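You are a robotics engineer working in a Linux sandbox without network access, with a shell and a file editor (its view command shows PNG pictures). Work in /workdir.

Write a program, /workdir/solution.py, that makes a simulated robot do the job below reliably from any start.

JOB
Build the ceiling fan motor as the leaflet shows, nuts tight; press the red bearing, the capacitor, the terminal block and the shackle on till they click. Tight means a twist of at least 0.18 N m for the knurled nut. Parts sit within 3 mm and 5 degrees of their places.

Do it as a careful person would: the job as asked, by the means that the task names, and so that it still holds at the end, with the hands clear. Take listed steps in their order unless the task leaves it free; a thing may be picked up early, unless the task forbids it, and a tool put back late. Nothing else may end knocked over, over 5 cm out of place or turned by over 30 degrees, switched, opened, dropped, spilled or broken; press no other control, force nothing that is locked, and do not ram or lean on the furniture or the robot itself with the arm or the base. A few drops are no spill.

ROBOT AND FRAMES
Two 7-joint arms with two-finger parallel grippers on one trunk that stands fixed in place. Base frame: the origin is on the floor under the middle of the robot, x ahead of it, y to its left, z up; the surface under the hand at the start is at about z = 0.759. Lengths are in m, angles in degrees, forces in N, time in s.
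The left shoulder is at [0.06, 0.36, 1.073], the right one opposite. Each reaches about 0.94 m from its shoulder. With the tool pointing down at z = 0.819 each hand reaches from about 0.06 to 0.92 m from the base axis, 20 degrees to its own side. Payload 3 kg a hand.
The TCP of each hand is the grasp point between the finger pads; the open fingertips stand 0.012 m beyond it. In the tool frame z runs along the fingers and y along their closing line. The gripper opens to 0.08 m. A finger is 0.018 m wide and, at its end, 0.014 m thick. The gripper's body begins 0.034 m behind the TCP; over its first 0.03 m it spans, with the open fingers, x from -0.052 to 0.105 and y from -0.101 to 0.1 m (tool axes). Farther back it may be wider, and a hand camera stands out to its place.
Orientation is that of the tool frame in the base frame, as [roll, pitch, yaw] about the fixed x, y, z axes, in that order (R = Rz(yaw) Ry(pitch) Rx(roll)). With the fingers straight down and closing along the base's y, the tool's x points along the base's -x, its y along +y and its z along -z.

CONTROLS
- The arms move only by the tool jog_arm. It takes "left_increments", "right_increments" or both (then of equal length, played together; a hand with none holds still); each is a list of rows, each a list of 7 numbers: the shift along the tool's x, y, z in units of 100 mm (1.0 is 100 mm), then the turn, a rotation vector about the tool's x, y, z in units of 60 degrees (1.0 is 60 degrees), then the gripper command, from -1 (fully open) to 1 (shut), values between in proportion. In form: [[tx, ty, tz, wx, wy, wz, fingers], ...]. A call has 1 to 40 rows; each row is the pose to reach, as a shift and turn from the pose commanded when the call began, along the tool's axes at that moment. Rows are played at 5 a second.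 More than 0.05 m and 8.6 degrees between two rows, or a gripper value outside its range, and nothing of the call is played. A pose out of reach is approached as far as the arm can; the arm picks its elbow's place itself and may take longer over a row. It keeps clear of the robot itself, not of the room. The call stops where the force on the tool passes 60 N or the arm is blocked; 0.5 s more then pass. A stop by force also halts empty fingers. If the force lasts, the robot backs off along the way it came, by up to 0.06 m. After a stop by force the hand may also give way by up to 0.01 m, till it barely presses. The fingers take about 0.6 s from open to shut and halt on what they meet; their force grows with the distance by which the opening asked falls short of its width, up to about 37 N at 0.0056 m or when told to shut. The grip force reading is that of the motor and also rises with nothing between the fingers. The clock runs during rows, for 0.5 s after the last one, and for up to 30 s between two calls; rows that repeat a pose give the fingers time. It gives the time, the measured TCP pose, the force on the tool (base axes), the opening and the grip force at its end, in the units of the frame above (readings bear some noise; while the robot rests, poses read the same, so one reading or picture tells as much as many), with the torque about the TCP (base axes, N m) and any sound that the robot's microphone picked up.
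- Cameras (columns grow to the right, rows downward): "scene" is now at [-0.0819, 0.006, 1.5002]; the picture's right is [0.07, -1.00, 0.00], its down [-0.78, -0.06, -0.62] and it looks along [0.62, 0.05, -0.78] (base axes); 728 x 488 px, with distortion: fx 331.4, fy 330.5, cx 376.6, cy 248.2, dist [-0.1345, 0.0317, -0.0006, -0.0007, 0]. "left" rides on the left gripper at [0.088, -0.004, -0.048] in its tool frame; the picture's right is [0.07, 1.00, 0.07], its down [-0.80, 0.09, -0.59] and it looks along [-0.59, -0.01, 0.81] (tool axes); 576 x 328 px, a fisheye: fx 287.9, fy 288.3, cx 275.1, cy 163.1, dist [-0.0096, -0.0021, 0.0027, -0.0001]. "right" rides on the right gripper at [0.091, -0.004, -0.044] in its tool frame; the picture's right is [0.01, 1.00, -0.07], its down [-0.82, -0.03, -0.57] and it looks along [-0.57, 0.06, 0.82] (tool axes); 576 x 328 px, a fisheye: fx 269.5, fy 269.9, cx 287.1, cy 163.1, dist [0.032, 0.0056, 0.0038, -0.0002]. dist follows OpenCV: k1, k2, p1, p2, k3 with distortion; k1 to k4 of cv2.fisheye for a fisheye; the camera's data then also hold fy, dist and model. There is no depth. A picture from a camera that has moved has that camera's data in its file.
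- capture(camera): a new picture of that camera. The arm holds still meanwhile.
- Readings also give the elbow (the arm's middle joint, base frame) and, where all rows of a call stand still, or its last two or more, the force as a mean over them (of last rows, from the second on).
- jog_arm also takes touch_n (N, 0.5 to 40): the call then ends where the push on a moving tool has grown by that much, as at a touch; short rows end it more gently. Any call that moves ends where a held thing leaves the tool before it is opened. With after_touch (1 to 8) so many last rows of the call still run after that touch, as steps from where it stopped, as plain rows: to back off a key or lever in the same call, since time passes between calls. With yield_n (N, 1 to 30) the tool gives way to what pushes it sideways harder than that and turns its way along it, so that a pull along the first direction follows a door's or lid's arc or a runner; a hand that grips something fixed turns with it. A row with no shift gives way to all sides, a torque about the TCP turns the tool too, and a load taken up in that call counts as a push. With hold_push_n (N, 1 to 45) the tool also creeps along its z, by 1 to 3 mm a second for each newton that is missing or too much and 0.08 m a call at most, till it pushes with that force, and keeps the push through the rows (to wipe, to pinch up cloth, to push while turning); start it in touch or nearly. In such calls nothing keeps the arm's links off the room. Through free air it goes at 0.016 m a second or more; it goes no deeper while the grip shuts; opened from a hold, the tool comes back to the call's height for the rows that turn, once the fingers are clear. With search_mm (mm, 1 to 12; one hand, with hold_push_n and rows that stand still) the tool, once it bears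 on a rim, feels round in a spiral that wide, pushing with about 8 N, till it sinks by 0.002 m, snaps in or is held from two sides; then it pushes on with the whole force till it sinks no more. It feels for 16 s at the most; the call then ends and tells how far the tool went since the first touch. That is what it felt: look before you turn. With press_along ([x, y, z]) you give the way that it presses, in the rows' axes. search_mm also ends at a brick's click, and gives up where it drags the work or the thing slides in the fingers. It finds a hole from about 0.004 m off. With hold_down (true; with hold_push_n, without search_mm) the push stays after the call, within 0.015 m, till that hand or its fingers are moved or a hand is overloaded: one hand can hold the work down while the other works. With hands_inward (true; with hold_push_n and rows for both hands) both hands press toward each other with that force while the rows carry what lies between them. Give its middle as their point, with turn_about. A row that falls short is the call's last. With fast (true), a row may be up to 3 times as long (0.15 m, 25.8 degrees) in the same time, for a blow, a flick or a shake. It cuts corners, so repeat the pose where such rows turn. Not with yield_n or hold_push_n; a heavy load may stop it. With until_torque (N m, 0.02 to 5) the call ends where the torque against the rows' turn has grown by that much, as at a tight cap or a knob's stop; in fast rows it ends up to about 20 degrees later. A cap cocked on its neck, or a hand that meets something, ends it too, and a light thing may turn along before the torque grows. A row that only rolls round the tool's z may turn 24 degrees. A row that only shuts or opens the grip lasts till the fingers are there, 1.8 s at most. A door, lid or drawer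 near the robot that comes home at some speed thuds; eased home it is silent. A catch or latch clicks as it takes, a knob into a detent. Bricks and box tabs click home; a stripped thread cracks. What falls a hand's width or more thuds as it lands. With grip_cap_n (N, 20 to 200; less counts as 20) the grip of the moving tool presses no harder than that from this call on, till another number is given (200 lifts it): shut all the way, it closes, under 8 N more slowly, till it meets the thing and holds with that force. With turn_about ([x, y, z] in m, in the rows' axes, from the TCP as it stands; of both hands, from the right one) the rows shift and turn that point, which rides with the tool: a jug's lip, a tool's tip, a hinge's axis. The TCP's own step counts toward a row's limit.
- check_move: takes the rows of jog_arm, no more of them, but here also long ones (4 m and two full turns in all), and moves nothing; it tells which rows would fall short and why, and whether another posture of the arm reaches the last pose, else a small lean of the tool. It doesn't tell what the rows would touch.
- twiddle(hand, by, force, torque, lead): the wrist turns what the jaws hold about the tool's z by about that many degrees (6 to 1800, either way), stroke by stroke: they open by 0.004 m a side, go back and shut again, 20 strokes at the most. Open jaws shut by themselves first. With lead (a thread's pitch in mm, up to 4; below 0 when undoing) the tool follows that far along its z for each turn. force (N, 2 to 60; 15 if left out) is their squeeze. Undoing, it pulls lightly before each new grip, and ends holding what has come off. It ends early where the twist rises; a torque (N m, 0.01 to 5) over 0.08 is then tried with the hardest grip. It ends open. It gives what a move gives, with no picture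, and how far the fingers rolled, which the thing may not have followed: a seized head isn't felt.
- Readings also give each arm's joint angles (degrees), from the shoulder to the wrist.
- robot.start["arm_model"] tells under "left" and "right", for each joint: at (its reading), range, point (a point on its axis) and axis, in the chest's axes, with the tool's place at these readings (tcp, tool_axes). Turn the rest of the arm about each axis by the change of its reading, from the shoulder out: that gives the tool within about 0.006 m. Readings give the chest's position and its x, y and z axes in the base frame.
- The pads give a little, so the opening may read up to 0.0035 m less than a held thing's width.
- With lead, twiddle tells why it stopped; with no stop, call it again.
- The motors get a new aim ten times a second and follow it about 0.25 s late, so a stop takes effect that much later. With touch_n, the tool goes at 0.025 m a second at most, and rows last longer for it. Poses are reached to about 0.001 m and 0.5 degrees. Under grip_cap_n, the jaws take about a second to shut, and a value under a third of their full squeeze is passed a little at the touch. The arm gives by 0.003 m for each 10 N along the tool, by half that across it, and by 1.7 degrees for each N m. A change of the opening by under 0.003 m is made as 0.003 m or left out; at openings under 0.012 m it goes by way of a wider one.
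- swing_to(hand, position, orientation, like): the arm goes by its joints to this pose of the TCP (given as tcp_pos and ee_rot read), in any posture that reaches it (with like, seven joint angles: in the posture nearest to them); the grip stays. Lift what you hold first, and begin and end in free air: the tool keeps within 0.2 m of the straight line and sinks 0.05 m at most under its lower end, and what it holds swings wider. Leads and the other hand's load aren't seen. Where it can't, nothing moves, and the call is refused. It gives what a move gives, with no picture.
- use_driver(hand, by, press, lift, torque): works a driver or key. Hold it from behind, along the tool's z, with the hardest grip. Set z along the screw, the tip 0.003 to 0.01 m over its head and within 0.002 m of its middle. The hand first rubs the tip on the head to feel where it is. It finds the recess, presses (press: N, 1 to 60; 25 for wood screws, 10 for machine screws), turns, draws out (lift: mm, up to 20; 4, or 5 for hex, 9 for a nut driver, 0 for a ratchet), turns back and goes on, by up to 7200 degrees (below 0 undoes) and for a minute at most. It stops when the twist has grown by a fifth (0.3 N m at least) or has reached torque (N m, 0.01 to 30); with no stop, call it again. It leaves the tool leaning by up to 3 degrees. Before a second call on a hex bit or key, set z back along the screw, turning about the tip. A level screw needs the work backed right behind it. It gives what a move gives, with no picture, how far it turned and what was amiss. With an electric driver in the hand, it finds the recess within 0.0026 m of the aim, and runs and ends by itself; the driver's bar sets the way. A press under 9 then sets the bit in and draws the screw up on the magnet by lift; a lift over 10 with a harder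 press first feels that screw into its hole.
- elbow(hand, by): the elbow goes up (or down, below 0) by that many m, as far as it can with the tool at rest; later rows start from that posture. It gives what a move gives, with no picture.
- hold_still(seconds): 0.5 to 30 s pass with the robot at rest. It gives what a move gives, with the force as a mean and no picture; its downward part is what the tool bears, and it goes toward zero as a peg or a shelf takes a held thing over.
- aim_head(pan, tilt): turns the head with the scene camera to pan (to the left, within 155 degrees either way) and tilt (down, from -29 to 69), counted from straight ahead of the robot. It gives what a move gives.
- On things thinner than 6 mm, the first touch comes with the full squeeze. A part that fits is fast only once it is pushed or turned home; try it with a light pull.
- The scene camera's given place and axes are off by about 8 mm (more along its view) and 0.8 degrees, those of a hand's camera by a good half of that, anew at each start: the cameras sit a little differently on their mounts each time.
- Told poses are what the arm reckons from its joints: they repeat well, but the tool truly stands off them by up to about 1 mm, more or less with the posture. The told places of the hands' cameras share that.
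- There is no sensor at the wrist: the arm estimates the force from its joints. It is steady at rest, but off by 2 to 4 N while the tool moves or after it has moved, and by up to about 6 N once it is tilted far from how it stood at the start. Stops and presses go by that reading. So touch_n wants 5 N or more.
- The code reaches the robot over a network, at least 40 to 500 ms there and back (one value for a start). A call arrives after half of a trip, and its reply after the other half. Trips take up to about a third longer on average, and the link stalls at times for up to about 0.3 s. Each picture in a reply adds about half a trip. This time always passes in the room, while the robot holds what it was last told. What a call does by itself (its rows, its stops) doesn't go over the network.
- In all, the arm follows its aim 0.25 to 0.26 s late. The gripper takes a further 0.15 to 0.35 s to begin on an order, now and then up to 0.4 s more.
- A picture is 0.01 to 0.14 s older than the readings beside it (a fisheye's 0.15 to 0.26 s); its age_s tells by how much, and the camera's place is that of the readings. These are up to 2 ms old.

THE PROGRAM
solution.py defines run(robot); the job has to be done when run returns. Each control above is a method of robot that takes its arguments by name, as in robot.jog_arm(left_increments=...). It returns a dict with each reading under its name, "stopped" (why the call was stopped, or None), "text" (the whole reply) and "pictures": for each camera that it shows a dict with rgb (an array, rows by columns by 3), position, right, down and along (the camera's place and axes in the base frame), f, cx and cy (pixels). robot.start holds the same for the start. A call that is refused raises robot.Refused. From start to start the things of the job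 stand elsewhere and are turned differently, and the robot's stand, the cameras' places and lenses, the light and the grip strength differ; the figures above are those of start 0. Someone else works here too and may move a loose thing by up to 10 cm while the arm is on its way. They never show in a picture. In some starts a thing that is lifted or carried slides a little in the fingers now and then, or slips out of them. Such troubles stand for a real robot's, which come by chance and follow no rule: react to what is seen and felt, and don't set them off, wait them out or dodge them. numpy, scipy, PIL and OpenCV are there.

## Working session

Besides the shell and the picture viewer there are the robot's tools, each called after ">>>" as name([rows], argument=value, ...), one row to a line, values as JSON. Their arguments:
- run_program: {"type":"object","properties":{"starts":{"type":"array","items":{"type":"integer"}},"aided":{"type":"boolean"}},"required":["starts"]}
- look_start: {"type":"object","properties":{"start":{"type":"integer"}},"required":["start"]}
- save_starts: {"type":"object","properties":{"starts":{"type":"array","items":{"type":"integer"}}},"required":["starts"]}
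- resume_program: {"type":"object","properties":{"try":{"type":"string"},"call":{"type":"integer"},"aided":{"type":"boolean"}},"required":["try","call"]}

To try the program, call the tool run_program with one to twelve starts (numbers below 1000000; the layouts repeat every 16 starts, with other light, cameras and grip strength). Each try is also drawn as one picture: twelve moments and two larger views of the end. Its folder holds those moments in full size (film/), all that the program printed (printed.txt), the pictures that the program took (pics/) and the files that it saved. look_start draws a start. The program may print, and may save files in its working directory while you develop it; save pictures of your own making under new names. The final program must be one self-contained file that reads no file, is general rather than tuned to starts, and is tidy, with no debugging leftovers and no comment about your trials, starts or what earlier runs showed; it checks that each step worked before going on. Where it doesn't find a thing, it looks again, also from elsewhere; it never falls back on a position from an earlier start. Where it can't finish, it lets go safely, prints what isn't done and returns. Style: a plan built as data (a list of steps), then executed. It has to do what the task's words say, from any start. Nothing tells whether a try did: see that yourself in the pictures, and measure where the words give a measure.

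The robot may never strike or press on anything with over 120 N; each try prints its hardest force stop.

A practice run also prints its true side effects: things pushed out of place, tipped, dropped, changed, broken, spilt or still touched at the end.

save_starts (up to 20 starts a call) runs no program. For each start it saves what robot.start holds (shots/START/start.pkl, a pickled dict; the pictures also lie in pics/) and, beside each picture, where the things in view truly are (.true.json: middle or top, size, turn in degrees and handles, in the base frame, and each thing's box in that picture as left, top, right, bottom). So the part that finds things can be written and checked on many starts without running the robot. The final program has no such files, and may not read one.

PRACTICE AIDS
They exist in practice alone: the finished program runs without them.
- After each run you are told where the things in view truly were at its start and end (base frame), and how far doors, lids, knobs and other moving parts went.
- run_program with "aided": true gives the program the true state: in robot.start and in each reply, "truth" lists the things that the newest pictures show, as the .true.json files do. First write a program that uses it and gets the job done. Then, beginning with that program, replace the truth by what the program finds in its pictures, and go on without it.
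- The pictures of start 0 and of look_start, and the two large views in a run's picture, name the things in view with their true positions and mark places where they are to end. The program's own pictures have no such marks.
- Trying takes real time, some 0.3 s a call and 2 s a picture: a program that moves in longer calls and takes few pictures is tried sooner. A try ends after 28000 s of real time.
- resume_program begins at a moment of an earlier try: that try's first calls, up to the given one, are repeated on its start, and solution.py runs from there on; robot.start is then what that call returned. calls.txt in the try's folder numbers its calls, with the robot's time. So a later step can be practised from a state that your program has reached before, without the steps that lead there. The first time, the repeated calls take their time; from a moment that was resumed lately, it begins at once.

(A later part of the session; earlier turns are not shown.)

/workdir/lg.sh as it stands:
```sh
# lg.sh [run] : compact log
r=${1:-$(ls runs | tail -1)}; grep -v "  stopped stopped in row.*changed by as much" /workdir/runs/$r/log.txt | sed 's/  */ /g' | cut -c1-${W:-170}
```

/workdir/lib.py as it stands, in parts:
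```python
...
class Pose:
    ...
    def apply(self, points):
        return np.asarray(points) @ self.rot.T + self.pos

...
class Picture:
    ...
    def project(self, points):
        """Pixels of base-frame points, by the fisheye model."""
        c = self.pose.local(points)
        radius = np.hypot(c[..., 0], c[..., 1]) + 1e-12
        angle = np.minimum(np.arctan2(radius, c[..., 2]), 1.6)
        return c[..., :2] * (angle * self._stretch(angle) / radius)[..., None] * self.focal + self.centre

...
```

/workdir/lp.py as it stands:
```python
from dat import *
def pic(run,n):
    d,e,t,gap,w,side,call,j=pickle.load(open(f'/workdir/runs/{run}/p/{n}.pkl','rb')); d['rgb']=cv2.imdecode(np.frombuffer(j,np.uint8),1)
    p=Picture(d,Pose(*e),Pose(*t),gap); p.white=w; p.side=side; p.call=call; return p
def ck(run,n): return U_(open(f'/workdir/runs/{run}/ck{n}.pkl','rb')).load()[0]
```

>>> run_program(starts=[1,2,3,4,5,6,7,8,9,10,11,15], aided=true)

```text
start 1: the program ran to its end; ended at 835 s after 557 calls; force stops 0; side effects: none; picture: runs/037_start1/film.png
truly, at the start (base frame, m): rotor ring middle [0.698, -0.165, 0.777], turned -92.0 degrees; rewound stator middle [0.696, -0.336, 0.829], turned -92.0 degrees; brass spacer middle [0.577, -0.224, 0.774], turned -92.0 degrees; blue sealed bearing middle [0.578, -0.169, 0.774], turned -92.0 degrees; upper motor cover middle [0.59, 0.433, 0.788], turned -87.0 degrees; red fibre washer middle [0.681, 0.268, 0.779], turned -178.0 degrees; red fibre washer middle [0.688, 0.225, 0.779], turned -171.0 degrees; red fibre washer middle [0.637, 0.265, 0.779], turned -178.0 degrees; red fibre washer middle [0.635, 0.223, 0.779], turned -22.0 degrees; black nylon collar middle [0.469, -0.348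, 0.776], turned -173.0 degrees; capacitor carrier middle [0.505, -0.162, 0.787], turned -92.0 degrees; red sealed bearing middle [0.58, -0.109, 0.774], turned -92.0 degrees; knurled nut middle [0.456, 0.184, 0.771], turned -115.0 degrees; knurled nut middle [0.584, 0.214, 0.781], turned 22.0 degrees; knurled nut middle [0.583, 0.273, 0.781], turned -131.0 degrees; knurled nut middle [0.518, 0.203, 0.781], turned 24.0 degrees
truly, at the end (base frame, m): rewound stator middle [0.59, 0.051, 0.847], turned -91.0 degrees; upper motor cover middle [0.59, 0.051, 0.832], turned -92.0 degrees; red fibre washer middle [0.681, 0.268, 0.779], turned -178.0 degrees; red fibre washer middle [0.688, 0.225, 0.779], turned -171.0 degrees; red fibre washer middle [0.637, 0.265, 0.779], turned -178.0 degrees; red fibre washer middle [0.635, 0.223, 0.779], turned -22.0 degrees; capacitor carrier middle [0.59, 0.051, 0.876], turned -95.0 degrees; knurled nut middle [0.456, 0.184, 0.771], turned -115.0 degrees; knurled nut middle [0.584, 0.214, 0.781], turned 22.0 degrees; knurled nut middle [0.583, 0.273, 0.781], turned -131.0 degrees; knurled nut middle [0.518, 0.203, 0.781], turned 24.0 degrees; can capacitor middle [0.65, -0.496, 0.773], turned 97.0 degrees; terminal block middle [0.594, 0.089, 0.878], turned -95.0 degrees; hanging shackle middle [0.529, -0.357, 0.781], turned 37.0 degrees; wound stator middle [0.836, 0.412, 0.901], turned 130.0 degrees; motor parts board middle [0.62, -0.246, 0.774], turned -92.0 degrees
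press in the red bearing: the red bearing has moved
press on the capacitor: there is no way to grip the capacitor
press on the capacitor: there is no way to grip the capacitor
press on the capacitor: there is no way to grip the capacitor
Not done: press on the capacitor; set the carrier straight; press on the shackle; see that the carrier is still straight
sounds 170:snap 523:snap | notes [] | maxF 19 pics 119 cpu 84

start 2: the program ran to its end; ended at 979 s after 650 calls; force stops 0; side effects: none; picture: runs/037_start2/film.png
truly, at the start (base frame, m): rotor ring middle [0.644, -0.185, 0.776], turned -86.0 degrees; rewound stator middle [0.658, -0.355, 0.828], turned -86.0 degrees; brass spacer middle [0.528, -0.255, 0.773], turned -86.0 degrees; blue sealed bearing middle [0.524, -0.2, 0.773], turned -86.0 degrees; upper motor cover middle [0.479, 0.397, 0.787], turned 138.0 degrees; red fibre washer middle [0.579, 0.251, 0.777], turned 27.0 degrees; red fibre washer middle [0.59, 0.204, 0.777], turned 157.0 degrees; red fibre washer middle [0.535, 0.247, 0.777], turned -175.0 degrees; red fibre washer middle [0.539, 0.202, 0.777], turned -175.0 degrees; black nylon collar middle [0.446, -0.352, 0.775], turned -88.0 degrees; capacitor carrier middle [0.451, -0.2, 0.786], turned -86.0 degrees; red sealed bearing middle [0.521, -0.14, 0.773], turned -86.0 degrees; knurled nut middle [0.475, 0.215, 0.779], turned 100.0 degrees; knurled nut middle [0.377, 0.045, 0.77], turned -76.0 degrees; knurled nut middle [0.413, 0.23, 0.779], turned -124.0 degrees; knurled nut middle [0.394, 0.178, 0.779], turned 98.0 degrees
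truly, at the end (base frame, m): rewound stator middle [0.516, 0.02, 0.846], turned -86.0 degrees; upper motor cover middle [0.515, 0.02, 0.831], turned 94.0 degrees; red fibre washer middle [0.579, 0.251, 0.777], turned 27.0 degrees; red fibre washer middle [0.59, 0.204, 0.777], turned 157.0 degrees; red fibre washer middle [0.535, 0.247, 0.777], turned -175.0 degrees; red fibre washer middle [0.539, 0.202, 0.777], turned -175.0 degrees; black nylon collar middle [0.516, 0.019, 0.857], turned -88.0 degrees; capacitor carrier middle [0.516, 0.02, 0.875], turned -86.0 degrees; knurled nut middle [0.475, 0.215, 0.779], turned 100.0 degrees; knurled nut middle [0.377, 0.045, 0.77], turned -76.0 degrees; knurled nut middle [0.413, 0.23, 0.779], turned -124.0 degrees; knurled nut middle [0.394, 0.178, 0.779], turned 98.0 degrees; can capacitor middle [0.513, -0.56, 0.772], turned -85.0 degrees; terminal block middle [0.513, 0.058, 0.876], turned 95.0 degrees; hanging shackle middle [0.563, -0.454, 0.778], turned 148.0 degrees; wound stator middle [0.726, 0.403, 0.9], turned 135.0 degrees
press on the capacitor: the capacitor is not to be seen
press on the capacitor: the capacitor is not to be seen
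press on the capacitor: the capacitor is not to be seen
Not done: press on the capacitor; set the carrier straight; press on the shackle; see that the carrier is still straight
sounds 160:snap 498:snap | notes ['187:SLID 0.27 (-0.0 0.0 0.5) 0.00 0.24', '465:missing nut [np.float64(0.08601309813342'] | maxF 18 pics 154 cpu 144

start 3: the program ran to its end; ended at 1384 s after 867 calls; force stops 0; side effects: none; picture: runs/037_start3/film.png
truly, at the start (base frame, m): rotor ring middle [0.589, -0.202, 0.769], turned -87.0 degrees; rewound stator middle [0.601, -0.373, 0.821], turned -87.0 degrees; brass spacer middle [0.472, -0.272, 0.767], turned -87.0 degrees; blue sealed bearing middle [0.469, -0.217, 0.766], turned -87.0 degrees; upper motor cover middle [0.425, 0.361, 0.781], turned 157.0 degrees; red fibre washer middle [0.54, 0.214, 0.771], turned 180.0 degrees; red fibre washer middle [0.542, 0.168, 0.771], turned 177.0 degrees; red fibre washer middle [0.489, 0.216, 0.771], turned -9.0 degrees; red fibre washer middle [0.491, 0.167, 0.771], turned 180.0 degrees; black nylon collar middle [0.347, -0.41, 0.764], turned 163.0 degrees; capacitor carrier middle [0.396, -0.216, 0.78], turned -87.0 degrees; red sealed bearing middle [0.466, -0.157, 0.766], turned -87.0 degrees; knurled nut middle [0.416, 0.196, 0.773], turned -62.0 degrees; knurled nut middle [0.319, 0.11, 0.764], turned -59.0 degrees; knurled nut middle [0.319, 0.204, 0.773], turned -155.0 degrees; knurled nut middle [0.356, 0.143, 0.773], turned 31.0 degrees
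truly, at the end (base frame, m): rewound stator middle [0.462, 0.004, 0.84], turned -88.0 degrees; upper motor cover middle [0.462, 0.004, 0.824], turned -177.0 degrees; red fibre washer middle [0.54, 0.214, 0.771], turned 180.0 degrees; red fibre washer middle [0.542, 0.168, 0.771], turned 177.0 degrees; red fibre washer middle [0.489, 0.216, 0.771], turned -9.0 degrees; red fibre washer middle [0.491, 0.167, 0.771], turned 180.0 degrees; capacitor carrier middle [0.462, 0.004, 0.868], turned -95.0 degrees; knurled nut middle [0.416, 0.196, 0.773], turned -62.0 degrees; knurled nut middle [0.319, 0.11, 0.764], turned -59.0 degrees; knurled nut middle [0.319, 0.204, 0.773], turned -155.0 degrees; knurled nut middle [0.356, 0.143, 0.773], turned 31.0 degrees; can capacitor middle [0.5, -0.256, 0.785], turned -107.0 degrees; terminal block middle [0.466, 0.042, 0.871], turned 85.0 degrees; hanging shackle middle [0.503, -0.343, 0.774], turned -58.0 degrees; wound stator middle [0.675, 0.385, 0.894], turned 135.0 degrees; motor parts board middle [0.518, -0.289, 0.766], turned -87.0 degrees
slide on the blue bearing: the blue bearing is not home
slide on the blue bearing: the blue bearing is not home
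slide on the carrier: the right arm did not get through (stopped in row 6 (right hand): the held thing left the tool; the commanded pose is now the measured one)
press on the capacitor: the capacitor did not go in
press on the capacitor: the capacitor did not go in
press on the capacitor: the capacitor did not go in
Not done: press on the capacitor; set the carrier straight; press on the shackle; see that the carrier is still straight
sounds 159:snap 590:snap | notes ['237:missing blue bearing [np.float64(0.01013', '473:SLID 0.51 (0.4 0.0 0.0) -5.01 0.39', '565:SLID 0.68 (-0.3 0.0 1.0) 0.00 0.51'] | maxF 55 pics 152 cpu 117

start 4: the program ran to its end; ended at 1372 s after 713 calls; force stops 1, the hardest at 60 N; side effects: none; picture: runs/037_start4/film.png
truly, at the start (base frame, m): rotor ring middle [0.59, -0.154, 0.776], turned -91.0 degrees; rewound stator middle [0.59, -0.325, 0.828], turned -91.0 degrees; brass spacer middle [0.469, -0.214, 0.773], turned -91.0 degrees; blue sealed bearing middle [0.47, -0.159, 0.773], turned -91.0 degrees; upper motor cover middle [0.469, 0.43, 0.787], turned 66.0 degrees; red fibre washer middle [0.568, 0.255, 0.778], turned 179.0 degrees; red fibre washer middle [0.567, 0.206, 0.778], turned 179.0 degrees; red fibre washer middle [0.521, 0.259, 0.778], turned 167.0 degrees; red fibre washer middle [0.524, 0.204, 0.778], turned -15.0 degrees; black nylon collar middle [0.426, -0.297, 0.775], turned -26.0 degrees; capacitor carrier middle [0.397, -0.153, 0.786], turned -91.0 degrees; red sealed bearing middle [0.471, -0.099, 0.773], turned -91.0 degrees; knurled nut middle [0.444, 0.259, 0.78], turned -102.0 degrees; knurled nut middle [0.471, 0.19, 0.78], turned 110.0 degrees; knurled nut middle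 [0.348, 0.129, 0.77], turned -99.0 degrees; knurled nut middle [0.402, 0.243, 0.78], turned 107.0 degrees
truly, at the end (base frame, m): rewound stator middle [0.48, 0.061, 0.846], turned -93.0 degrees; upper motor cover middle [0.48, 0.061, 0.83], turned 89.0 degrees; red fibre washer middle [0.568, 0.255, 0.778], turned 179.0 degrees; red fibre washer middle [0.567, 0.206, 0.778], turned 179.0 degrees; red fibre washer middle [0.521, 0.259, 0.778], turned 167.0 degrees; red fibre washer middle [0.524, 0.204, 0.778], turned -15.0 degrees; black nylon collar middle [0.48, 0.061, 0.856], turned -23.0 degrees; capacitor carrier middle [0.48, 0.061, 0.874], turned -91.0 degrees; knurled nut middle [0.444, 0.259, 0.78], turned -102.0 degrees; knurled nut middle [0.471, 0.19, 0.78], turned 110.0 degrees; knurled nut middle [0.348, 0.129, 0.77], turned -99.0 degrees; knurled nut middle [0.402, 0.243, 0.78], turned 107.0 degrees; can capacitor middle [0.479, 0.026, 0.892], turned 73.0 degrees; terminal block middle [0.481, 0.099, 0.877], turned 89.0 degrees; hanging shackle middle [0.48, 0.061, 0.914], turned -89.0 degrees; wound stator middle [0.722, 0.425, 0.9], turned 130.0 degrees
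The motor is built.
sounds 158:snap 518:snap 569:snap 673:snap | notes [] | maxF 47 pics 144 cpu 101

start 5: the program ran to its end; ended at 1039 s after 692 calls; force stops 0; side effects: none; picture: runs/037_start5/film.png
truly, at the start (base frame, m): rotor ring middle [0.674, -0.283, 0.768], turned -90.0 degrees; rewound stator middle [0.676, -0.454, 0.82], turned -90.0 degrees; brass spacer middle [0.554, -0.345, 0.765], turned -90.0 degrees; blue sealed bearing middle [0.554, -0.29, 0.765], turned -90.0 degrees; upper motor cover middle [0.547, 0.272, 0.778], turned 56.0 degrees; red fibre washer middle [0.657, 0.14, 0.768], turned -166.0 degrees; red fibre washer middle [0.657, 0.093, 0.768], turned -166.0 degrees; red fibre washer middle [0.604, 0.136, 0.768], turned -173.0 degrees; red fibre washer middle [0.615, 0.092, 0.768], turned -3.0 degrees; black nylon collar middle [0.497, -0.508, 0.767], turned -103.0 degrees; capacitor carrier middle [0.481, -0.285, 0.778], turned -90.0 degrees; red sealed bearing middle [0.554, -0.23, 0.765], turned -90.0 degrees; knurled nut middle [0.538, 0.129, 0.771], turned -110.0 degrees; knurled nut middle [0.431, 0.051, 0.762], turned 91.0 degrees; knurled nut middle [0.425, 0.13, 0.762], turned 76.0 degrees; knurled nut middle [0.427, -0.033, 0.762], turned 93.0 degrees
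truly, at the end (base frame, m): rewound stator middle [0.56, -0.073, 0.838], turned -89.0 degrees; upper motor cover middle [0.559, -0.073, 0.823], turned 0.0 degrees; red fibre washer middle [0.657, 0.14, 0.768], turned -166.0 degrees; red fibre washer middle [0.657, 0.093, 0.768], turned -166.0 degrees; red fibre washer middle [0.604, 0.136, 0.768], turned -173.0 degrees; red fibre washer middle [0.615, 0.092, 0.768], turned -3.0 degrees; black nylon collar middle [0.56, -0.073, 0.849], turned -99.0 degrees; capacitor carrier middle [0.56, -0.073, 0.866], turned -79.0 degrees; knurled nut middle [0.538, 0.129, 0.771], turned -110.0 degrees; knurled nut middle [0.431, 0.051, 0.762], turned 91.0 degrees; knurled nut middle [0.425, 0.13, 0.762], turned 76.0 degrees; knurled nut middle [0.427, -0.033, 0.762], turned 93.0 degrees; can capacitor middle [0.566, -0.107, 0.889], turned -99.0 degrees; terminal block middle [0.552, -0.036, 0.869], turned -78.0 degrees; hanging shackle middle [0.554, -0.416, 0.772], turned -87.0 degrees; wound stator middle [0.796, 0.298, 0.892], turned 131.0 degrees
press on the capacitor: the capacitor did not go in
press on the capacitor: the capacitor is not home
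press on the capacitor: the capacitor did not go in
Not done: press on the capacitor; set the carrier straight; press on the shackle; see that the carrier is still straight
sounds 152:snap 489:snap | notes ['264:NOTE swing off (1.4 0.2 -1.2 -0.4 0.3 0.', '440:missing nut [np.float64(0.02690340013112', '635:SLID 0.49 (-0.4 0.0 0.5) 4.33 0.42'] | maxF 43 pics 127 cpu 107

start 6: the program ran to its end; ended at 1052 s after 731 calls; force stops 0; side effects: none; picture: runs/037_start6/film.png
truly, at the start (base frame, m): rotor ring middle [0.56, -0.182, 0.774], turned -85.0 degrees; rewound stator middle [0.579, -0.352, 0.826], turned -85.0 degrees; brass spacer middle [0.447, -0.256, 0.772], turned -85.0 degrees; blue sealed bearing middle [0.442, -0.202, 0.771], turned -85.0 degrees; upper motor cover middle [0.343, 0.379, 0.785], turned 120.0 degrees; red fibre washer middle [0.484, 0.224, 0.775], turned 166.0 degrees; red fibre washer middle [0.49, 0.178, 0.775], turned -13.0 degrees; red fibre washer middle [0.444, 0.218, 0.775], turned -175.0 degrees; red fibre washer middle [0.45, 0.171, 0.775], turned 17.0 degrees; black nylon collar middle [0.327, -0.316, 0.771], turned 7.0 degrees; capacitor carrier middle [0.368, -0.204, 0.785], turned -85.0 degrees; red sealed bearing middle [0.436, -0.142, 0.771], turned -85.0 degrees; knurled nut middle [0.27, 0.22, 0.769], turned 117.0 degrees; knurled nut middle [0.368, 0.239, 0.778], turned 91.0 degrees; knurled nut middle [0.288, 0.026, 0.769], turned 180.0 degrees; knurled nut middle [0.312, 0.171, 0.778], turned -163.0 degrees
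truly, at the end (base frame, m): rewound stator middle [0.426, 0.018, 0.845], turned -85.0 degrees; upper motor cover middle [0.426, 0.019, 0.829], turned 95.0 degrees; red fibre washer middle [0.484, 0.224, 0.775], turned 166.0 degrees; red fibre washer middle [0.49, 0.178, 0.775], turned -13.0 degrees; red fibre washer middle [0.444, 0.218, 0.775], turned -175.0 degrees; red fibre washer middle [0.45, 0.171, 0.775], turned 17.0 degrees; black nylon collar middle [0.426, 0.018, 0.855], turned -7.0 degrees; capacitor carrier middle [0.426, 0.018, 0.872], turned -85.0 degrees; knurled nut middle [0.27, 0.22, 0.769], turned 117.0 degrees; knurled nut middle [0.368, 0.239, 0.778], turned 91.0 degrees; knurled nut middle [0.288, 0.026, 0.769], turned 180.0 degrees; knurled nut middle [0.312, 0.171, 0.778], turned -163.0 degrees; can capacitor middle [0.429, -0.017, 0.89], turned -116.0 degrees; terminal block middle [0.423, 0.056, 0.875], turned 96.0 degrees; hanging shackle middle [0.375, -0.421, 0.779], turned -41.0 degrees; wound stator middle [0.624, 0.407, 0.898], turned 137.0 degrees
slide on the collar: the right arm did not get through (stopped in row 14 (right hand): the held thing left the tool; the commanded pose is now the measured one)
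press on the terminal block: the right arm did not get through (stopped in row 11 (right hand): the held thing left the tool; the commanded pose is now the measured one)
press on the capacitor: the capacitor is not home
press on the capacitor: the capacitor is not home
press on the capacitor: the capacitor is not home
Not done: press on the capacitor; set the carrier straight; press on the shackle; see that the carrier is still straight
sounds 154:snap 384:thud 546:snap 641:snap | notes ['517:SLID 0.23 (-0.8 0.0 0.6) 11.14 0.15', '679:SLID 0.36 (-0.2 0.0 0.0) 2.60 0.27'] | maxF 55 pics 148 cpu 108

start 7: the program ran to its end; ended at 710 s after 466 calls; force stops 0; side effects: none; picture: runs/037_start7/film.png
truly, at the start (base frame, m): rotor ring middle [0.555, -0.267, 0.767], turned -93.0 degrees; rewound stator middle [0.551, -0.438, 0.819], turned -93.0 degrees; brass spacer middle [0.433, -0.325, 0.765], turned -93.0 degrees; blue sealed bearing middle [0.435, -0.27, 0.764], turned -93.0 degrees; upper motor cover middle [0.434, 0.312, 0.779], turned 158.0 degrees; red fibre washer middle [0.519, 0.158, 0.769], turned -23.0 degrees; red fibre washer middle [0.516, 0.111, 0.769], turned -156.0 degrees; red fibre washer middle [0.48, 0.164, 0.769], turned 175.0 degrees; red fibre washer middle [0.476, 0.118, 0.769], turned 175.0 degrees; black nylon collar middle [0.324, -0.468, 0.766], turned -120.0 degrees; capacitor carrier middle [0.362, -0.262, 0.778], turned -93.0 degrees; red sealed bearing middle [0.438, -0.21, 0.764], turned -93.0 degrees; knurled nut middle [0.395, 0.17, 0.771], turned -49.0 degrees; knurled nut middle [0.404, 0.123, 0.771], turned 113.0 degrees; knurled nut middle [0.332, 0.188, 0.771], turned -41.0 degrees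; knurled nut middle [0.321, 0.112, 0.771], turned -112.0 degrees
truly, at the end (base frame, m): rotor ring middle [0.45, -0.051, 0.802], turned -71.0 degrees; rewound stator middle [0.45, -0.05, 0.838], turned -93.0 degrees; brass spacer middle [0.45, -0.051, 0.814], turned -100.0 degrees; blue sealed bearing middle [0.45, -0.05, 0.896], turned -93.0 degrees; upper motor cover middle [0.434, 0.312, 0.779], turned 158.0 degrees; red fibre washer middle [0.519, 0.158, 0.769], turned -23.0 degrees; red fibre washer middle [0.516, 0.111, 0.769], turned -156.0 degrees; red fibre washer middle [0.48, 0.164, 0.769], turned 175.0 degrees; red fibre washer middle [0.476, 0.118, 0.769], turned 175.0 degrees; black nylon collar middle [0.323, -0.468, 0.766], turned -120.0 degrees; capacitor carrier middle [0.362, -0.262, 0.778], turned -93.0 degrees; knurled nut middle [0.395, 0.17, 0.771], turned -49.0 degrees; knurled nut middle [0.404, 0.123, 0.771], turned 113.0 degrees; knurled nut middle [0.332, 0.188, 0.771], turned -41.0 degrees; knurled nut middle [0.321, 0.112, 0.771], turned -112.0 degrees; can capacitor middle [0.439, -0.464, 0.773], turned 45.0 degrees
slide on the blue bearing: the blue bearing is not home
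slide on the blue bearing: the blue bearing is not to be seen
slide on the blue bearing: the blue bearing is not to be seen
Not done: slide on the blue bearing; put on the upper cover; put on washer 1; put on washer 2; put on washer 3; put on washer 4; put on nut 1; put on nut 2; put on nut 3; put on nut 4; tighten the nuts; slide on the collar; slide on the carrier; press on the terminal block; press on the capacitor; set the carrier straight; press on the shackle; see that the carrier is still straight
sounds 169:snap | notes [] | maxF 56 pics 112 cpu 79

start 8: the program ran to its end; ended at 1317 s after 831 calls; force stops 0; side effects: none; picture: runs/037_start8/film.png
truly, at the start (base frame, m): rotor ring middle [0.549, -0.151, 0.771], turned -91.0 degrees; rewound stator middle [0.551, -0.322, 0.823], turned -91.0 degrees; brass spacer middle [0.429, -0.213, 0.768], turned -91.0 degrees; blue sealed bearing middle [0.429, -0.158, 0.768], turned -91.0 degrees; upper motor cover middle [0.447, 0.432, 0.782], turned -113.0 degrees; red fibre washer middle [0.521, 0.258, 0.772], turned 173.0 degrees; red fibre washer middle [0.516, 0.211, 0.772], turned -171.0 degrees; red fibre washer middle [0.479, 0.26, 0.772], turned 173.0 degrees; red fibre washer middle [0.475, 0.221, 0.772], turned 2.0 degrees; black nylon collar middle [0.313, -0.292, 0.77], turned -11.0 degrees; capacitor carrier middle [0.356, -0.152, 0.781], turned -91.0 degrees; red sealed bearing middle [0.43, -0.098, 0.768], turned -91.0 degrees; knurled nut middle [0.307, 0.215, 0.765], turned 98.0 degrees; knurled nut middle [0.384, 0.224, 0.774], turned -155.0 degrees; knurled nut middle [0.299, 0.098, 0.765], turned -27.0 degrees; knurled nut middle [0.341, 0.211, 0.774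], turned -11.0 degrees
truly, at the end (base frame, m): rewound stator middle [0.438, 0.062, 0.841], turned -91.0 degrees; upper motor cover middle [0.438, 0.063, 0.825], turned -90.0 degrees; red fibre washer middle [0.521, 0.258, 0.772], turned 173.0 degrees; red fibre washer middle [0.516, 0.211, 0.772], turned -171.0 degrees; red fibre washer middle [0.479, 0.26, 0.772], turned 173.0 degrees; red fibre washer middle [0.475, 0.221, 0.772], turned 2.0 degrees; capacitor carrier middle [0.437, 0.063, 0.869], turned -89.0 degrees; knurled nut middle [0.307, 0.215, 0.765], turned 98.0 degrees; knurled nut middle [0.384, 0.224, 0.774], turned -155.0 degrees; knurled nut middle [0.299, 0.098, 0.765], turned -27.0 degrees; knurled nut middle [0.341, 0.211, 0.774], turned -11.0 degrees; can capacitor middle [0.499, -0.249, 0.787], turned 51.0 degrees; terminal block middle [0.437, 0.101, 0.872], turned 91.0 degrees; hanging shackle middle [0.41, -0.37, 0.775], turned 102.0 degrees; wound stator middle [0.674, 0.429, 0.895], turned 131.0 degrees; motor parts board middle [0.473, -0.233, 0.767], turned -91.0 degrees
press on the terminal block: the terminal block is not home
press on the capacitor: the capacitor did not go in
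press on the capacitor: the capacitor did not go in
press on the capacitor: the capacitor did not go in
Not done: press on the capacitor; set the carrier straight; press on the shackle; see that the carrier is still straight
sounds 162:snap 560:snap | notes ['484:SLID 0.20 (1.0 0.0 0.1) -11.14 0.15'] | maxF 26 pics 148 cpu 103

start 9: the program ran to its end; ended at 716 s after 481 calls; force stops 0; side effects: none; picture: runs/037_start9/film.png
truly, at the start (base frame, m): rotor ring middle [0.598, -0.233, 0.785], turned -96.0 degrees; rewound stator middle [0.584, -0.403, 0.837], turned -96.0 degrees; brass spacer middle [0.472, -0.283, 0.783], turned -96.0 degrees; blue sealed bearing middle [0.478, -0.228, 0.782], turned -96.0 degrees; upper motor cover middle [0.56, 0.339, 0.797], turned -144.0 degrees; red fibre washer middle [0.626, 0.172, 0.787], turned 141.0 degrees; red fibre washer middle [0.614, 0.126, 0.787], turned 145.0 degrees; red fibre washer middle [0.576, 0.178, 0.787], turned -177.0 degrees; red fibre washer middle [0.572, 0.132, 0.787], turned -179.0 degrees; black nylon collar middle [0.449, -0.461, 0.784], turned 114.0 degrees; capacitor carrier middle [0.406, -0.216, 0.796], turned -96.0 degrees; red sealed bearing middle [0.484, -0.169, 0.782], turned -96.0 degrees; knurled nut middle [0.519, 0.196, 0.789], turned -10.0 degrees; knurled nut middle [0.502, 0.142, 0.789], turned -22.0 degrees; knurled nut middle [0.424, 0.225, 0.789], turned 74.0 degrees; knurled nut middle [0.379, 0.049, 0.78], turned 178.0 degrees
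truly, at the end (base frame, m): rotor ring middle [0.505, -0.009, 0.82], turned -73.0 degrees; rewound stator middle [0.499, -0.005, 0.863], turned -96.0 degrees; brass spacer middle [0.505, -0.008, 0.84], turned -92.0 degrees; blue sealed bearing middle [0.486, 0.003, 0.919], turned -98.0 degrees; upper motor cover middle [0.56, 0.339, 0.797], turned -144.0 degrees; red fibre washer middle [0.626, 0.172, 0.787], turned 141.0 degrees; red fibre washer middle [0.614, 0.126, 0.787], turned 145.0 degrees; red fibre washer middle [0.576, 0.178, 0.787], turned -177.0 degrees; red fibre washer middle [0.572, 0.132, 0.787], turned -179.0 degrees; black nylon collar middle [0.449, -0.461, 0.784], turned 114.0 degrees; capacitor carrier middle [0.406, -0.216, 0.796], turned -96.0 degrees; knurled nut middle [0.519, 0.196, 0.789], turned -10.0 degrees; knurled nut middle [0.502, 0.142, 0.789], turned -22.0 degrees; knurled nut middle [0.424, 0.225, 0.789], turned 74.0 degrees; knurled nut middle [0.379, 0.049, 0.78], turned 178.0 degrees; can capacitor middle [0.368, -0.348, 0.791], turned 2.0 degrees
slide on the blue bearing: the blue bearing is not home
slide on the blue bearing: the blue bearing is not to be seen
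slide on the blue bearing: the blue bearing did not go in
Not done: slide on the blue bearing; put on the upper cover; put on washer 1; put on washer 2; put on washer 3; put on washer 4; put on nut 1; put on nut 2; put on nut 3; put on nut 4; tighten the nuts; slide on the collar; slide on the carrier; press on the terminal block; press on the capacitor; set the carrier straight; press on the shackle; see that the carrier is still straight
sounds 169:snap | notes ['417:SLID 0.60 (-0.6 0.0 0.5) 6.88 0.33'] | maxF 51 pics 102 cpu 79

start 10: the program ran to its end; ended at 1361 s after 901 calls; force stops 0; side effects: none; picture: runs/037_start10/film.png
truly, at the start (base frame, m): rotor ring middle [0.551, -0.125, 0.785], turned -84.0 degrees; rewound stator middle [0.572, -0.295, 0.837], turned -84.0 degrees; brass spacer middle [0.438, -0.2, 0.783], turned -84.0 degrees; blue sealed bearing middle [0.433, -0.145, 0.782], turned -84.0 degrees; upper motor cover middle [0.36, 0.443, 0.797], turned 87.0 degrees; red fibre washer middle [0.484, 0.284, 0.787], turned 173.0 degrees; red fibre washer middle [0.482, 0.236, 0.787], turned 4.0 degrees; red fibre washer middle [0.437, 0.275, 0.787], turned 165.0 degrees; red fibre washer middle [0.439, 0.226, 0.787], turned -179.0 degrees; black nylon collar middle [0.375, -0.339, 0.784], turned 12.0 degrees; capacitor carrier middle [0.359, -0.148, 0.796], turned -84.0 degrees; red sealed bearing middle [0.426, -0.086, 0.782], turned -84.0 degrees; knurled nut middle [0.339, 0.279, 0.789], turned -12.0 degrees; knurled nut middle [0.374, 0.233, 0.789], turned -30.0 degrees; knurled nut middle [0.256, 0.257, 0.78], turned 47.0 degrees; knurled nut middle [0.317, 0.211, 0.789], turned 117.0 degrees
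truly, at the end (base frame, m): rewound stator middle [0.415, 0.074, 0.856], turned -84.0 degrees; upper motor cover middle [0.415, 0.074, 0.84], turned 96.0 degrees; red fibre washer middle [0.484, 0.284, 0.787], turned 173.0 degrees; red fibre washer middle [0.482, 0.236, 0.787], turned 4.0 degrees; red fibre washer middle [0.437, 0.275, 0.787], turned 165.0 degrees; red fibre washer middle [0.439, 0.226, 0.787], turned -179.0 degrees; black nylon collar middle [0.415, 0.074, 0.866], turned 1.0 degrees; capacitor carrier middle [0.415, 0.074, 0.884], turned -92.0 degrees; knurled nut middle [0.339, 0.279, 0.789], turned -12.0 degrees; knurled nut middle [0.374, 0.233, 0.789], turned -30.0 degrees; knurled nut middle [0.256, 0.257, 0.78], turned 47.0 degrees; knurled nut middle [0.317, 0.211, 0.789], turned 117.0 degrees; can capacitor middle [0.501, -0.176, 0.801], turned 69.0 degrees; terminal block middle [0.416, 0.112, 0.887], turned -91.0 degrees; hanging shackle middle [0.451, -0.248, 0.79], turned 91.0 degrees; wound stator middle [0.609, 0.466, 0.91], turned 137.0 degrees
press in the red bearing: the red bearing has moved
slide on the blue bearing: the blue bearing is not home
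press on the terminal block: the right arm did not get through (stopped in row 14 (right hand): the held thing left the tool; the commanded pose is now the measured one)
press on the capacitor: the capacitor did not go in
press on the capacitor: the capacitor did not go in
press on the capacitor: the capacitor did not go in
Not done: press on the capacitor; set the carrier straight; press on the shackle; see that the carrier is still straight
sounds 185:snap 642:snap | notes ['324:NOTE swing refused it found no way there', '335:SLID 0.20 (0.6 0.0 0.0) -6.88 0.14', '525:SLID 0.61 (0.0 -0.0 0.5) 0.00 0.49'] | maxF 23 pics 162 cpu 110

start 11: the program ran to its end; ended at 1155 s after 661 calls; force stops 0; side effects: none; picture: runs/037_start11/film.png
truly, at the start (base frame, m): rotor ring middle [0.691, -0.207, 0.778], turned -95.0 degrees; rewound stator middle [0.677, -0.378, 0.83], turned -95.0 degrees; brass spacer middle [0.565, -0.258, 0.776], turned -95.0 degrees; blue sealed bearing middle [0.571, -0.204, 0.775], turned -95.0 degrees; upper motor cover middle [0.597, 0.475, 0.79], turned -72.0 degrees; red fibre washer middle [0.688, 0.219, 0.78], turned -44.0 degrees; red fibre washer middle [0.688, 0.167, 0.78], turned -28.0 degrees; red fibre washer middle [0.644, 0.222, 0.78], turned -178.0 degrees; red fibre washer middle [0.642, 0.178, 0.78], turned 11.0 degrees; black nylon collar middle [0.458, -0.405, 0.777], turned 136.0 degrees; capacitor carrier middle [0.498, -0.192, 0.789], turned -95.0 degrees; red sealed bearing middle [0.576, -0.144, 0.775], turned -95.0 degrees; knurled nut middle [0.481, 0.259, 0.782], turned -24.0 degrees; knurled nut middle [0.566, 0.164, 0.782], turned -170.0 degrees; knurled nut middle [0.496,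 0.18, 0.782], turned 81.0 degrees; knurled nut middle [0.471, 0.097, 0.773], turned -103.0 degrees
truly, at the end (base frame, m): rewound stator middle [0.597, 0.015, 0.849], turned -95.0 degrees; upper motor cover middle [0.597, 0.015, 0.833], turned -95.0 degrees; red fibre washer middle [0.688, 0.219, 0.78], turned -44.0 degrees; red fibre washer middle [0.688, 0.167, 0.78], turned -28.0 degrees; red fibre washer middle [0.644, 0.222, 0.78], turned -178.0 degrees; red fibre washer middle [0.642, 0.178, 0.78], turned 11.0 degrees; capacitor carrier middle [0.596, 0.015, 0.876], turned -93.0 degrees; knurled nut middle [0.481, 0.259, 0.782], turned -24.0 degrees; knurled nut middle [0.566, 0.164, 0.782], turned -170.0 degrees; knurled nut middle [0.496, 0.18, 0.782], turned 81.0 degrees; knurled nut middle [0.471, 0.097, 0.773], turned -103.0 degrees; can capacitor middle [0.594, -0.019, 0.895], turned 38.0 degrees; terminal block middle [0.599, 0.053, 0.88], turned -93.0 degrees; hanging shackle middle [0.543, -0.418, 0.783], turned -74.0 degrees; wound stator middle [0.865, 0.36, 0.902], turned 126.0 degrees; motor parts board middle [0.608, -0.283, 0.775], turned -95.0 degrees
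slide on the blue bearing: the blue bearing has moved
press on the capacitor: the capacitor is not home
press on the capacitor: the capacitor is not home
press on the capacitor: the capacitor is not home
Not done: press on the capacitor; set the carrier straight; press on the shackle; see that the carrier is still straight
sounds 151:snap 515:snap 583:snap | notes ['270:missing collar [np.float64(0.0)]', '389:missing nut [np.float64(0.12528133715698'] | maxF 32 pics 142 cpu 113

start 15: the program ran to its end; ended at 1271 s after 781 calls; force stops 0; side effects: none; picture: runs/037_start15/film.png
truly, at the start (base frame, m): rotor ring middle [0.617, -0.188, 0.78], turned -83.0 degrees; rewound stator middle [0.641, -0.358, 0.832], turned -83.0 degrees; brass spacer middle [0.506, -0.265, 0.778], turned -83.0 degrees; blue sealed bearing middle [0.499, -0.211, 0.777], turned -83.0 degrees; upper motor cover middle [0.382, 0.423, 0.791], turned -65.0 degrees; red fibre washer middle [0.524, 0.234, 0.78], turned 34.0 degrees; red fibre washer middle [0.528, 0.19, 0.78], turned -153.0 degrees; red fibre washer middle [0.485, 0.231, 0.78], turned -174.0 degrees; red fibre washer middle [0.49, 0.186, 0.78], turned -174.0 degrees; black nylon collar middle [0.425, -0.452, 0.779], turned -29.0 degrees; capacitor carrier middle [0.426, -0.214, 0.791], turned -83.0 degrees; red sealed bearing middle [0.492, -0.151, 0.777], turned -83.0 degrees; knurled nut middle [0.437, 0.219, 0.783], turned 174.0 degrees; knurled nut middle [0.431, 0.158, 0.783], turned 71.0 degrees; knurled nut middle [0.384, 0.207, 0.783], turned 119.0 degrees; knurled nut middle [0.324, 0.206, 0.775], turned -81.0 degrees
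truly, at the end (base frame, m): rewound stator middle [0.477, 0.008, 0.851], turned -83.0 degrees; upper motor cover middle [0.477, 0.008, 0.835], turned -82.0 degrees; red fibre washer middle [0.524, 0.234, 0.78], turned 34.0 degrees; red fibre washer middle [0.528, 0.19, 0.78], turned -153.0 degrees; red fibre washer middle [0.485, 0.231, 0.78], turned -174.0 degrees; red fibre washer middle [0.49, 0.186, 0.78], turned -174.0 degrees; capacitor carrier middle [0.477, 0.008, 0.878], turned -81.0 degrees; knurled nut middle [0.437, 0.219, 0.783], turned 174.0 degrees; knurled nut middle [0.431, 0.158, 0.783], turned 71.0 degrees; knurled nut middle [0.384, 0.207, 0.783], turned 119.0 degrees; knurled nut middle [0.324, 0.206, 0.775], turned -81.0 degrees; can capacitor middle [0.482, -0.026, 0.897], turned -44.0 degrees; terminal block middle [0.471, 0.046, 0.881], turned 100.0 degrees; hanging shackle middle [0.477, -0.386, 0.785], turned 97.0 degrees; wound stator middle [0.667, 0.403, 0.904], turned 138.0 degrees; motor parts board middle [0.553, -0.28, 0.777], turned -83.0 degrees
slide on the blue bearing: the blue bearing is not home
slide on the blue bearing: the blue bearing is not to be seen
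press on the capacitor: the capacitor is not home
press on the capacitor: the capacitor is not home
press on the capacitor: the capacitor is not home
Not done: press on the capacitor; set the carrier straight; press on the shackle; see that the carrier is still straight
sounds 167:snap 627:snap 696:snap | notes ['192:SLID 0.41 (0.1 0.0 0.5) -1.58 0.33', '441:missing nut [np.float64(0.09510939289390', '641:missing nut [np.float64(0.00480056502616', '723:SLID 0.35 (-0.2 0.0 0.0) 1.73 0.31'] | maxF 58 pics 160 cpu 127
```

```bash
cd /workdir; cat sec.sh; sh sec.sh 037_start4 19 70
```

```text
# sec.sh run fromstep [lines]: compact log after a step
W=${W:-150} sh /workdir/lg.sh $1 | awk "/==== done $2 /{f=1;next} f" | grep -vE "hover|looks| at \(|in hand|guide |  *motor 0" | sed 's/ q \[\[.*//; s/TRUE d/T/; s/terminal //; s/ change.*//' | awk '{k=$4; if(k=="lower"||k=="press"){n++; if(n>3){last=$0; next}} else {if(n>3) print "  ..." n " " last; n=0} print}' | head -${3:-40}
 532 1022 p114 examine capacitor 0.66 (384.8 -373.6 781.0) tilt 90.00 yaw -125.20
 532 1022 p114 plan capacitor right cost 19.56 pitch 60.00 open 44.00 yaws -215.20 -295.00 tilts 30.00 60.00 rise 0.00
 538 1040 p115 gripped True 25.40 27.00 (0.2 0.5 0.5)
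 543 1051 p116 lower 7 (0.7 0.2 4.0) F (0.6 -0.6 -0.9) heard: snap
 554 1069 p118 examine capacitor 0.62 (499.6 -239.2 792.2) tilt 0.00 yaw -23.78
 554 1069 p118 plan capacitor right cost 3.07 pitch 0.00 open 44.00 yaws -301.08 -296.79 tilts 0.00 0.00 rise 0.00
 560 1086 p119 gripped True 26.90 27.00 (-0.0 0.2 -0.4)
 569 1101 p121 ~ ['heard: snap']
 569 1101 p121 lower 7 (0.3 -0.1 1.4) F (-0.5 -0.9 2.4) heard: snap
 580 1118 p123 carrier 0.34 (-0.2 -0.9 0.9) yaw 4.82 lean 1.50 T[0.5, -0.1, -0.8] yaw -86.0 tilt 0 z [0.863, 0.884]
 580 1118 p123 inspect 0.48 0.55 (0.3 1.2 1.0) tilt 2.76 yaw -2.72 TRUE none
 580 1118 p123 carrier 0.34 (0.1 -0.6 -0.2) yaw 5.03 lean 3.00 T[0.4, -0.6, 0.3] yaw -86.0 tilt 0 z [0.863, 0.884]
 580 1118 p123 ==== done 20 press on the capacitor
 586 1129 p125 carrier 0.39 (0.0 -0.1 1.0) yaw 5.04 lean 0.00 T[0.2, -0.8, -0.9] yaw -86.0 tilt 0 z [0.863, 0.884]
 601 1157 p127 carrier 0.39 (-0.3 -0.7 0.9) yaw -0.11 lean -1.50 T[0.4, -0.4, -0.8] yaw -91.0 tilt 0 z [0.863, 0.884]
 601 1157 p127 ==== done 21 set the carrier straight
 608 1171 p129 examine shackle 0.52 (497.0 -334.8 780.0) tilt 90.00 yaw -1.04
 608 1171 p129 plan shackle right cost 15.84 pitch 75.00 open 46.00 yaws -271.04 -315.00 tilts 15.00 75.00 rise 0.00
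 615 1186 p130 gripped True 29.00 29.00 (-0.6 -0.2 -0.3)
 620 1197 p131 lower 7 (0.9 -0.1 2.0) F (1.4 -1.0 2.8) heard: snap
 631 1216 p133 examine shackle 0.52 (499.3 -299.4 794.5) tilt 0.00 yaw 135.14
 631 1216 p133 plan shackle right cost 5.57 pitch 0.00 open 46.00 yaws -314.86 -359.45 tilts 0.00 0.00 rise 0.00
 637 1230 p134 gripped True 29.00 29.00 (0.1 -0.6 -0.4)
 646 1248 p136 lower 7 (0.1 0.2 1.5) F (-0.3 -1.2 4.1) 
 657 1266 p138 carrier 0.31 (-0.1 -0.1 1.0) yaw 0.16 lean 0.00 T[0.3, -1.0, -0.9] yaw -91.0 tilt 0 z [0.863, 0.884]
 657 1266 p138 inspect 0.46 0.46 (0.2 -0.2 0.9) tilt 0.17 yaw 0.00 TRUE none
 657 1266 p138 carrier 0.40 (-0.1 -0.9 0.9) yaw 0.49 lean -1.50 T[0.3, -0.2, -0.8] yaw -91.0 tilt 0 z [0.863, 0.884]
 661 1279 p138 press 7.00 0.71 
 662 1281 p138 press 9.00 0.61 
 663 1282 p138 press 10.50 0.51 
  ...12  672 1295 p138 press 33.90 0.11 
 673 1296 p138 ~ ['heard: snap']
 673 1296 p138 press 35.70 -0.79 heard: snap
 681 1310 p140 carrier 0.32 (0.6 0.6 0.9) yaw 0.42 lean -1.50 T[-0.3, -0.7, -0.8] yaw -91.0 tilt 0 z [0.863, 0.884]
 681 1310 p140 inspect 0.47 0.47 (-0.4 0.1 -0.4) tilt 0.24 yaw 0.69 TRUE none
 681 1310 p140 carrier 0.40 (0.4 0.2 0.9) yaw 0.37 lean -1.50 T[-0.2, -0.5, -0.8] yaw -91.0 tilt 0 z [0.863, 0.884]
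 681 1310 p140 ==== done 22 press on the shackle
 688 1324 p142 carrier 0.34 (-0.5 -0.2 1.4) yaw 1.50 lean -1.50 T[0.7, 0.1, -1.3] yaw -91.0 tilt 0 z [0.863, 0.884]
 704 1354 p144 carrier 0.41 (-0.1 0.4 1.4) yaw -0.90 lean -1.50 T[0.4, -0.6, -1.3] yaw -91.0 tilt 0 z [0.863, 0.884]
 704 1354 p144 ==== done 23 see that the carrier is still straight
 713 1372 p144 END [('lower housing', [479.8, 61.2, 821.7])]
```

```bash
cd /workdir; sh sec.sh 037_start11 19 45
```

```text
 529 933 p117 examine capacitor 0.63 (503.2 -339.9 784.9) tilt 90.00 yaw -156.30
 529 933 p117 plan capacitor right cost 17.81 pitch 60.00 open 44.00 yaws -246.30 -310.00 tilts 30.00 60.00 rise 0.00
 535 950 p118 gripped True 25.60 27.00 (0.1 0.5 0.2)
 540 960 p119 lower 7 (-0.3 -0.4 3.3) F (-0.8 -4.9 0.9) heard: snap
 552 978 p121 examine capacitor 0.70 (501.1 -348.8 795.2) tilt 0.00 yaw 2.98
 552 978 p121 plan capacitor right cost 5.56 pitch 0.00 open 44.00 yaws -305.36 -304.53 tilts 0.00 0.00 rise 0.00
 558 992 p122 gripped True 26.80 27.00 (-0.0 -0.0 0.4)
 568 1009 p124 lower 7 (0.3 -1.0 4.4) F (-0.4 -2.5 1.2) 
 579 1024 p126 carrier 0.34 (-0.3 -1.4 1.4) yaw 2.06 lean 1.50 T[-0.3, 1.0, -2.1] yaw -93.0 tilt 0 z [0.866, 0.887]
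 579 1024 p126 inspect 0.48 0.54 (-0.1 1.8 4.6) tilt 2.35 yaw 0.93 TRUE none
 579 1024 p126 carrier 0.34 (0.0 -1.2 0.3) yaw 2.23 lean 3.00 T[-0.3, 0.7, -1.0] yaw -93.0 tilt 0 z [0.866, 0.887]
 583 1035 p126 ~ ['heard: snap']
 583 1035 p126 press 8.90 1.44 heard: snap
 591 1046 p128 carrier 0.37 (0.3 -1.0 1.4) yaw 2.05 lean 1.50 T[0.4, 0.5, -2.1] yaw -94.0 tilt 0 z [0.866, 0.887]
 591 1046 p128 inspect 0.43 0.56 (0.0 -0.1 2.2) tilt 5.20 yaw 0.02 TRUE none
 591 1046 p128 carrier 0.36 (0.2 -0.9 0.9) yaw 2.36 lean 1.50 T[0.4, 0.2, -1.6] yaw -94.0 tilt 0 z [0.866, 0.887]
 591 1046 p128 TROUBLE press on the capacitor the capacitor is not home ['attempt', 'do']
 597 1056 p130 examine capacitor 0.38 (594.9 -18.8 895.5) tilt 0.00 yaw -3.38
 597 1056 p130 found nut (471.7 95.3 774.9) tilt 0.00 [0.0, 0.3, 0.13, 0.22, 0.47]
 597 1056 p130 plan capacitor right cost 10.81 pitch 0.00 open 44.00 yaws -295.36 -293.53 tilts 0.00 0.00 rise 0.00
 603 1070 p131 gripped True 26.40 27.00 (-0.1 0.4 0.3)
 611 1080 p133 lower 7 (0.7 0.5 3.0) F (0.0 0.2 2.2) 
 622 1094 p135 carrier 0.37 (0.0 -1.4 0.9) yaw 4.02 lean 1.50 T[-0.5, -0.2, -1.6] yaw -92.0 tilt 0 z [0.866, 0.887]
 622 1094 p135 inspect 0.36 0.45 (-0.1 -0.8 2.9) tilt 4.77 yaw -1.26 TRUE none
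 622 1094 p135 carrier 0.37 (0.3 -0.9 0.9) yaw 3.73 lean 1.50 T[-0.5, -0.2, -1.6] yaw -92.0 tilt 0 z [0.866, 0.887]
 622 1094 p135 TROUBLE press on the capacitor the capacitor is not home ['attempt', 'do']
 628 1104 p137 examine capacitor 0.40 (595.3 -19.9 895.7) tilt 0.00 yaw -5.20
 628 1104 p137 plan capacitor right cost 11.47 pitch 0.00 open 44.00 yaws -265.36 -271.83 tilts 0.00 0.00 rise 0.00
 634 1117 p138 gripped True 26.80 27.00 (-0.0 0.0 0.1)
 642 1127 p140 lower 7 (0.4 0.2 3.2) F (-0.8 0.7 5.4) 
 653 1142 p142 carrier 0.40 (0.5 -0.1 -0.2) yaw 2.97 lean 3.00 T[-0.7, 0.1, -0.5] yaw -93.0 tilt 0 z [0.866, 0.887]
 653 1142 p142 inspect 0.49 0.62 (-0.6 -0.9 4.9) tilt 4.64 yaw -0.84 TRUE none
 653 1142 p142 carrier 0.40 (-0.2 0.1 0.4) yaw 2.66 lean 1.50 T[-0.6, 0.1, -1.1] yaw -93.0 tilt 0 z [0.866, 0.887]
 653 1142 p142 TROUBLE press on the capacitor the capacitor is not home ['attempt', 'do']
 661 1154 p142 END [('lower housing', [596.8, 14.8, 824.5])]
```

```bash
cd /workdir; cat dat.py pv.py; cat > t30.py <<'E'
from lp import *
ims=[]
for r,ns,c in (('037_start11',(127,128),19),('037_start4',(122,123),20)):
    b=ck(r,c).bench
    for n in ns:
        p=pic(r,n); u,v=p.project(b.housing.pose.apply(np.array([0,-.01,.07]))).astype(int)
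        im=cv2.getRectSubPix(p.rgb,(260,200),(int(u),int(v))); ims.append(cv2.resize(im,None,fx=3,fy=3,interpolation=cv2.INTER_CUBIC))
cv2.imwrite('v/a.png',np.vstack([np.hstack(ims[:2]),np.hstack(ims[2:])])[...,::-1])
E
python t30.py
```

```text
import pickle,numpy as np,cv2
from lib import *
def load(s):
    d=pickle.load(open(f'data/s{s}.pkl','rb')); P=[]
    for p in d['pics']:
        q=Picture(p['data'],Pose(*d['err'][p['side']]),Pose(*p['tool']),p['gap']); q.tag=p['tag']; q.side=p['side']; P.append(q)
    for side in ('left','right'):
        w=np.median([p.finger_tint for p in P if p.side==side],0)
        for p in P:
            if p.side==side: p.white=np.float32(w)
    return P,Pose(*pickle.load(open('data/B.pkl','rb'))[s]),list(d['truth'].values())
class V:
    def __init__(s,p,pt,half,n,gain=1):
        o=p.pose.pos; a=np.array(pt)-o; d=np.linalg.norm(a); a/=d
        r=unit(np.cross(a,Z)) if a[2]>-0.97 else unit(np.cross(a,X)); dn=np.cross(a,r); s.f=n/2*d/half; s.c=n/2-.5; s.pose=Pose(o,np.c_[r,dn,a])
        u,v=np.meshgrid(np.arange(n),np.arange(n))
        uv=p.project(o+a+((u-s.c)/s.f)[...,None]*r+((v-s.c)/s.f)[...,None]*dn).astype(np.float32)
        s.rgb=cv2.remap(p.rgb,uv[...,0],uv[...,1],cv2.INTER_CUBIC)
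        if gain!=1: s.rgb=np.uint8(255*(s.rgb/255.)**(1/gain))
    def px(s,P):
        c=s.pose.local(P).reshape(-1,3); return c[:,:2]/c[:,2:]*s.f+s.c
    def draw(s,P,col=(0,255,0)):
        for u in s.px(P):
            i,j=np.int32(np.round(u))
            if 0<=i<s.rgb.shape[1] and 0<=j<s.rgb.shape[0]: s.rgb[j,i]=col
        return s
    def text(s,t):
        for k,l in enumerate(t.split('\n')): cv2.putText(s.rgb,l,(2,11+12*k),0,0.38,(255,255,0),1)
        return s
def sheet(ims,cols,out='v/a.png'):
    ims=[getattr(i,'rgb',i) for i in ims]
    h=max(i.shape[0] for i in ims); w=max(i.shape[1] for i in ims)
    rows=-(-len(ims)//cols); M=np.zeros((rows*h,cols*w,3),np.uint8)
    for k,i in enumerate(ims): M[k//cols*h:k//cols*h+i.shape[0],k%cols*w:k%cols*w+i.shape[1]]=i
    cv2.imwrite(out,M[:,:,::-1])
def ortho(p,B,x0,x1,y0,y1,z,res):
    A,C=np.meshgrid(np.arange(x1,x0,-res),np.arange(y1,y0,-res),indexing='ij')
    uv=p.project(B.apply(np.stack([A,C,A*0+z],-1))).astype(np.float32)
    return cv2.remap(p.rgb,uv[...,0],uv[...,1],cv2.INTER_CUBIC)
# pv.py run cols n1 n2 ...   whole pictures
from lp import *
import sys
sheet([cv2.putText(pic(sys.argv[1],int(n)).rgb.copy(),n,(5,20),0,.6,(255,255,0),1) for n in sys.argv[3:]],int(sys.argv[2]))
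```

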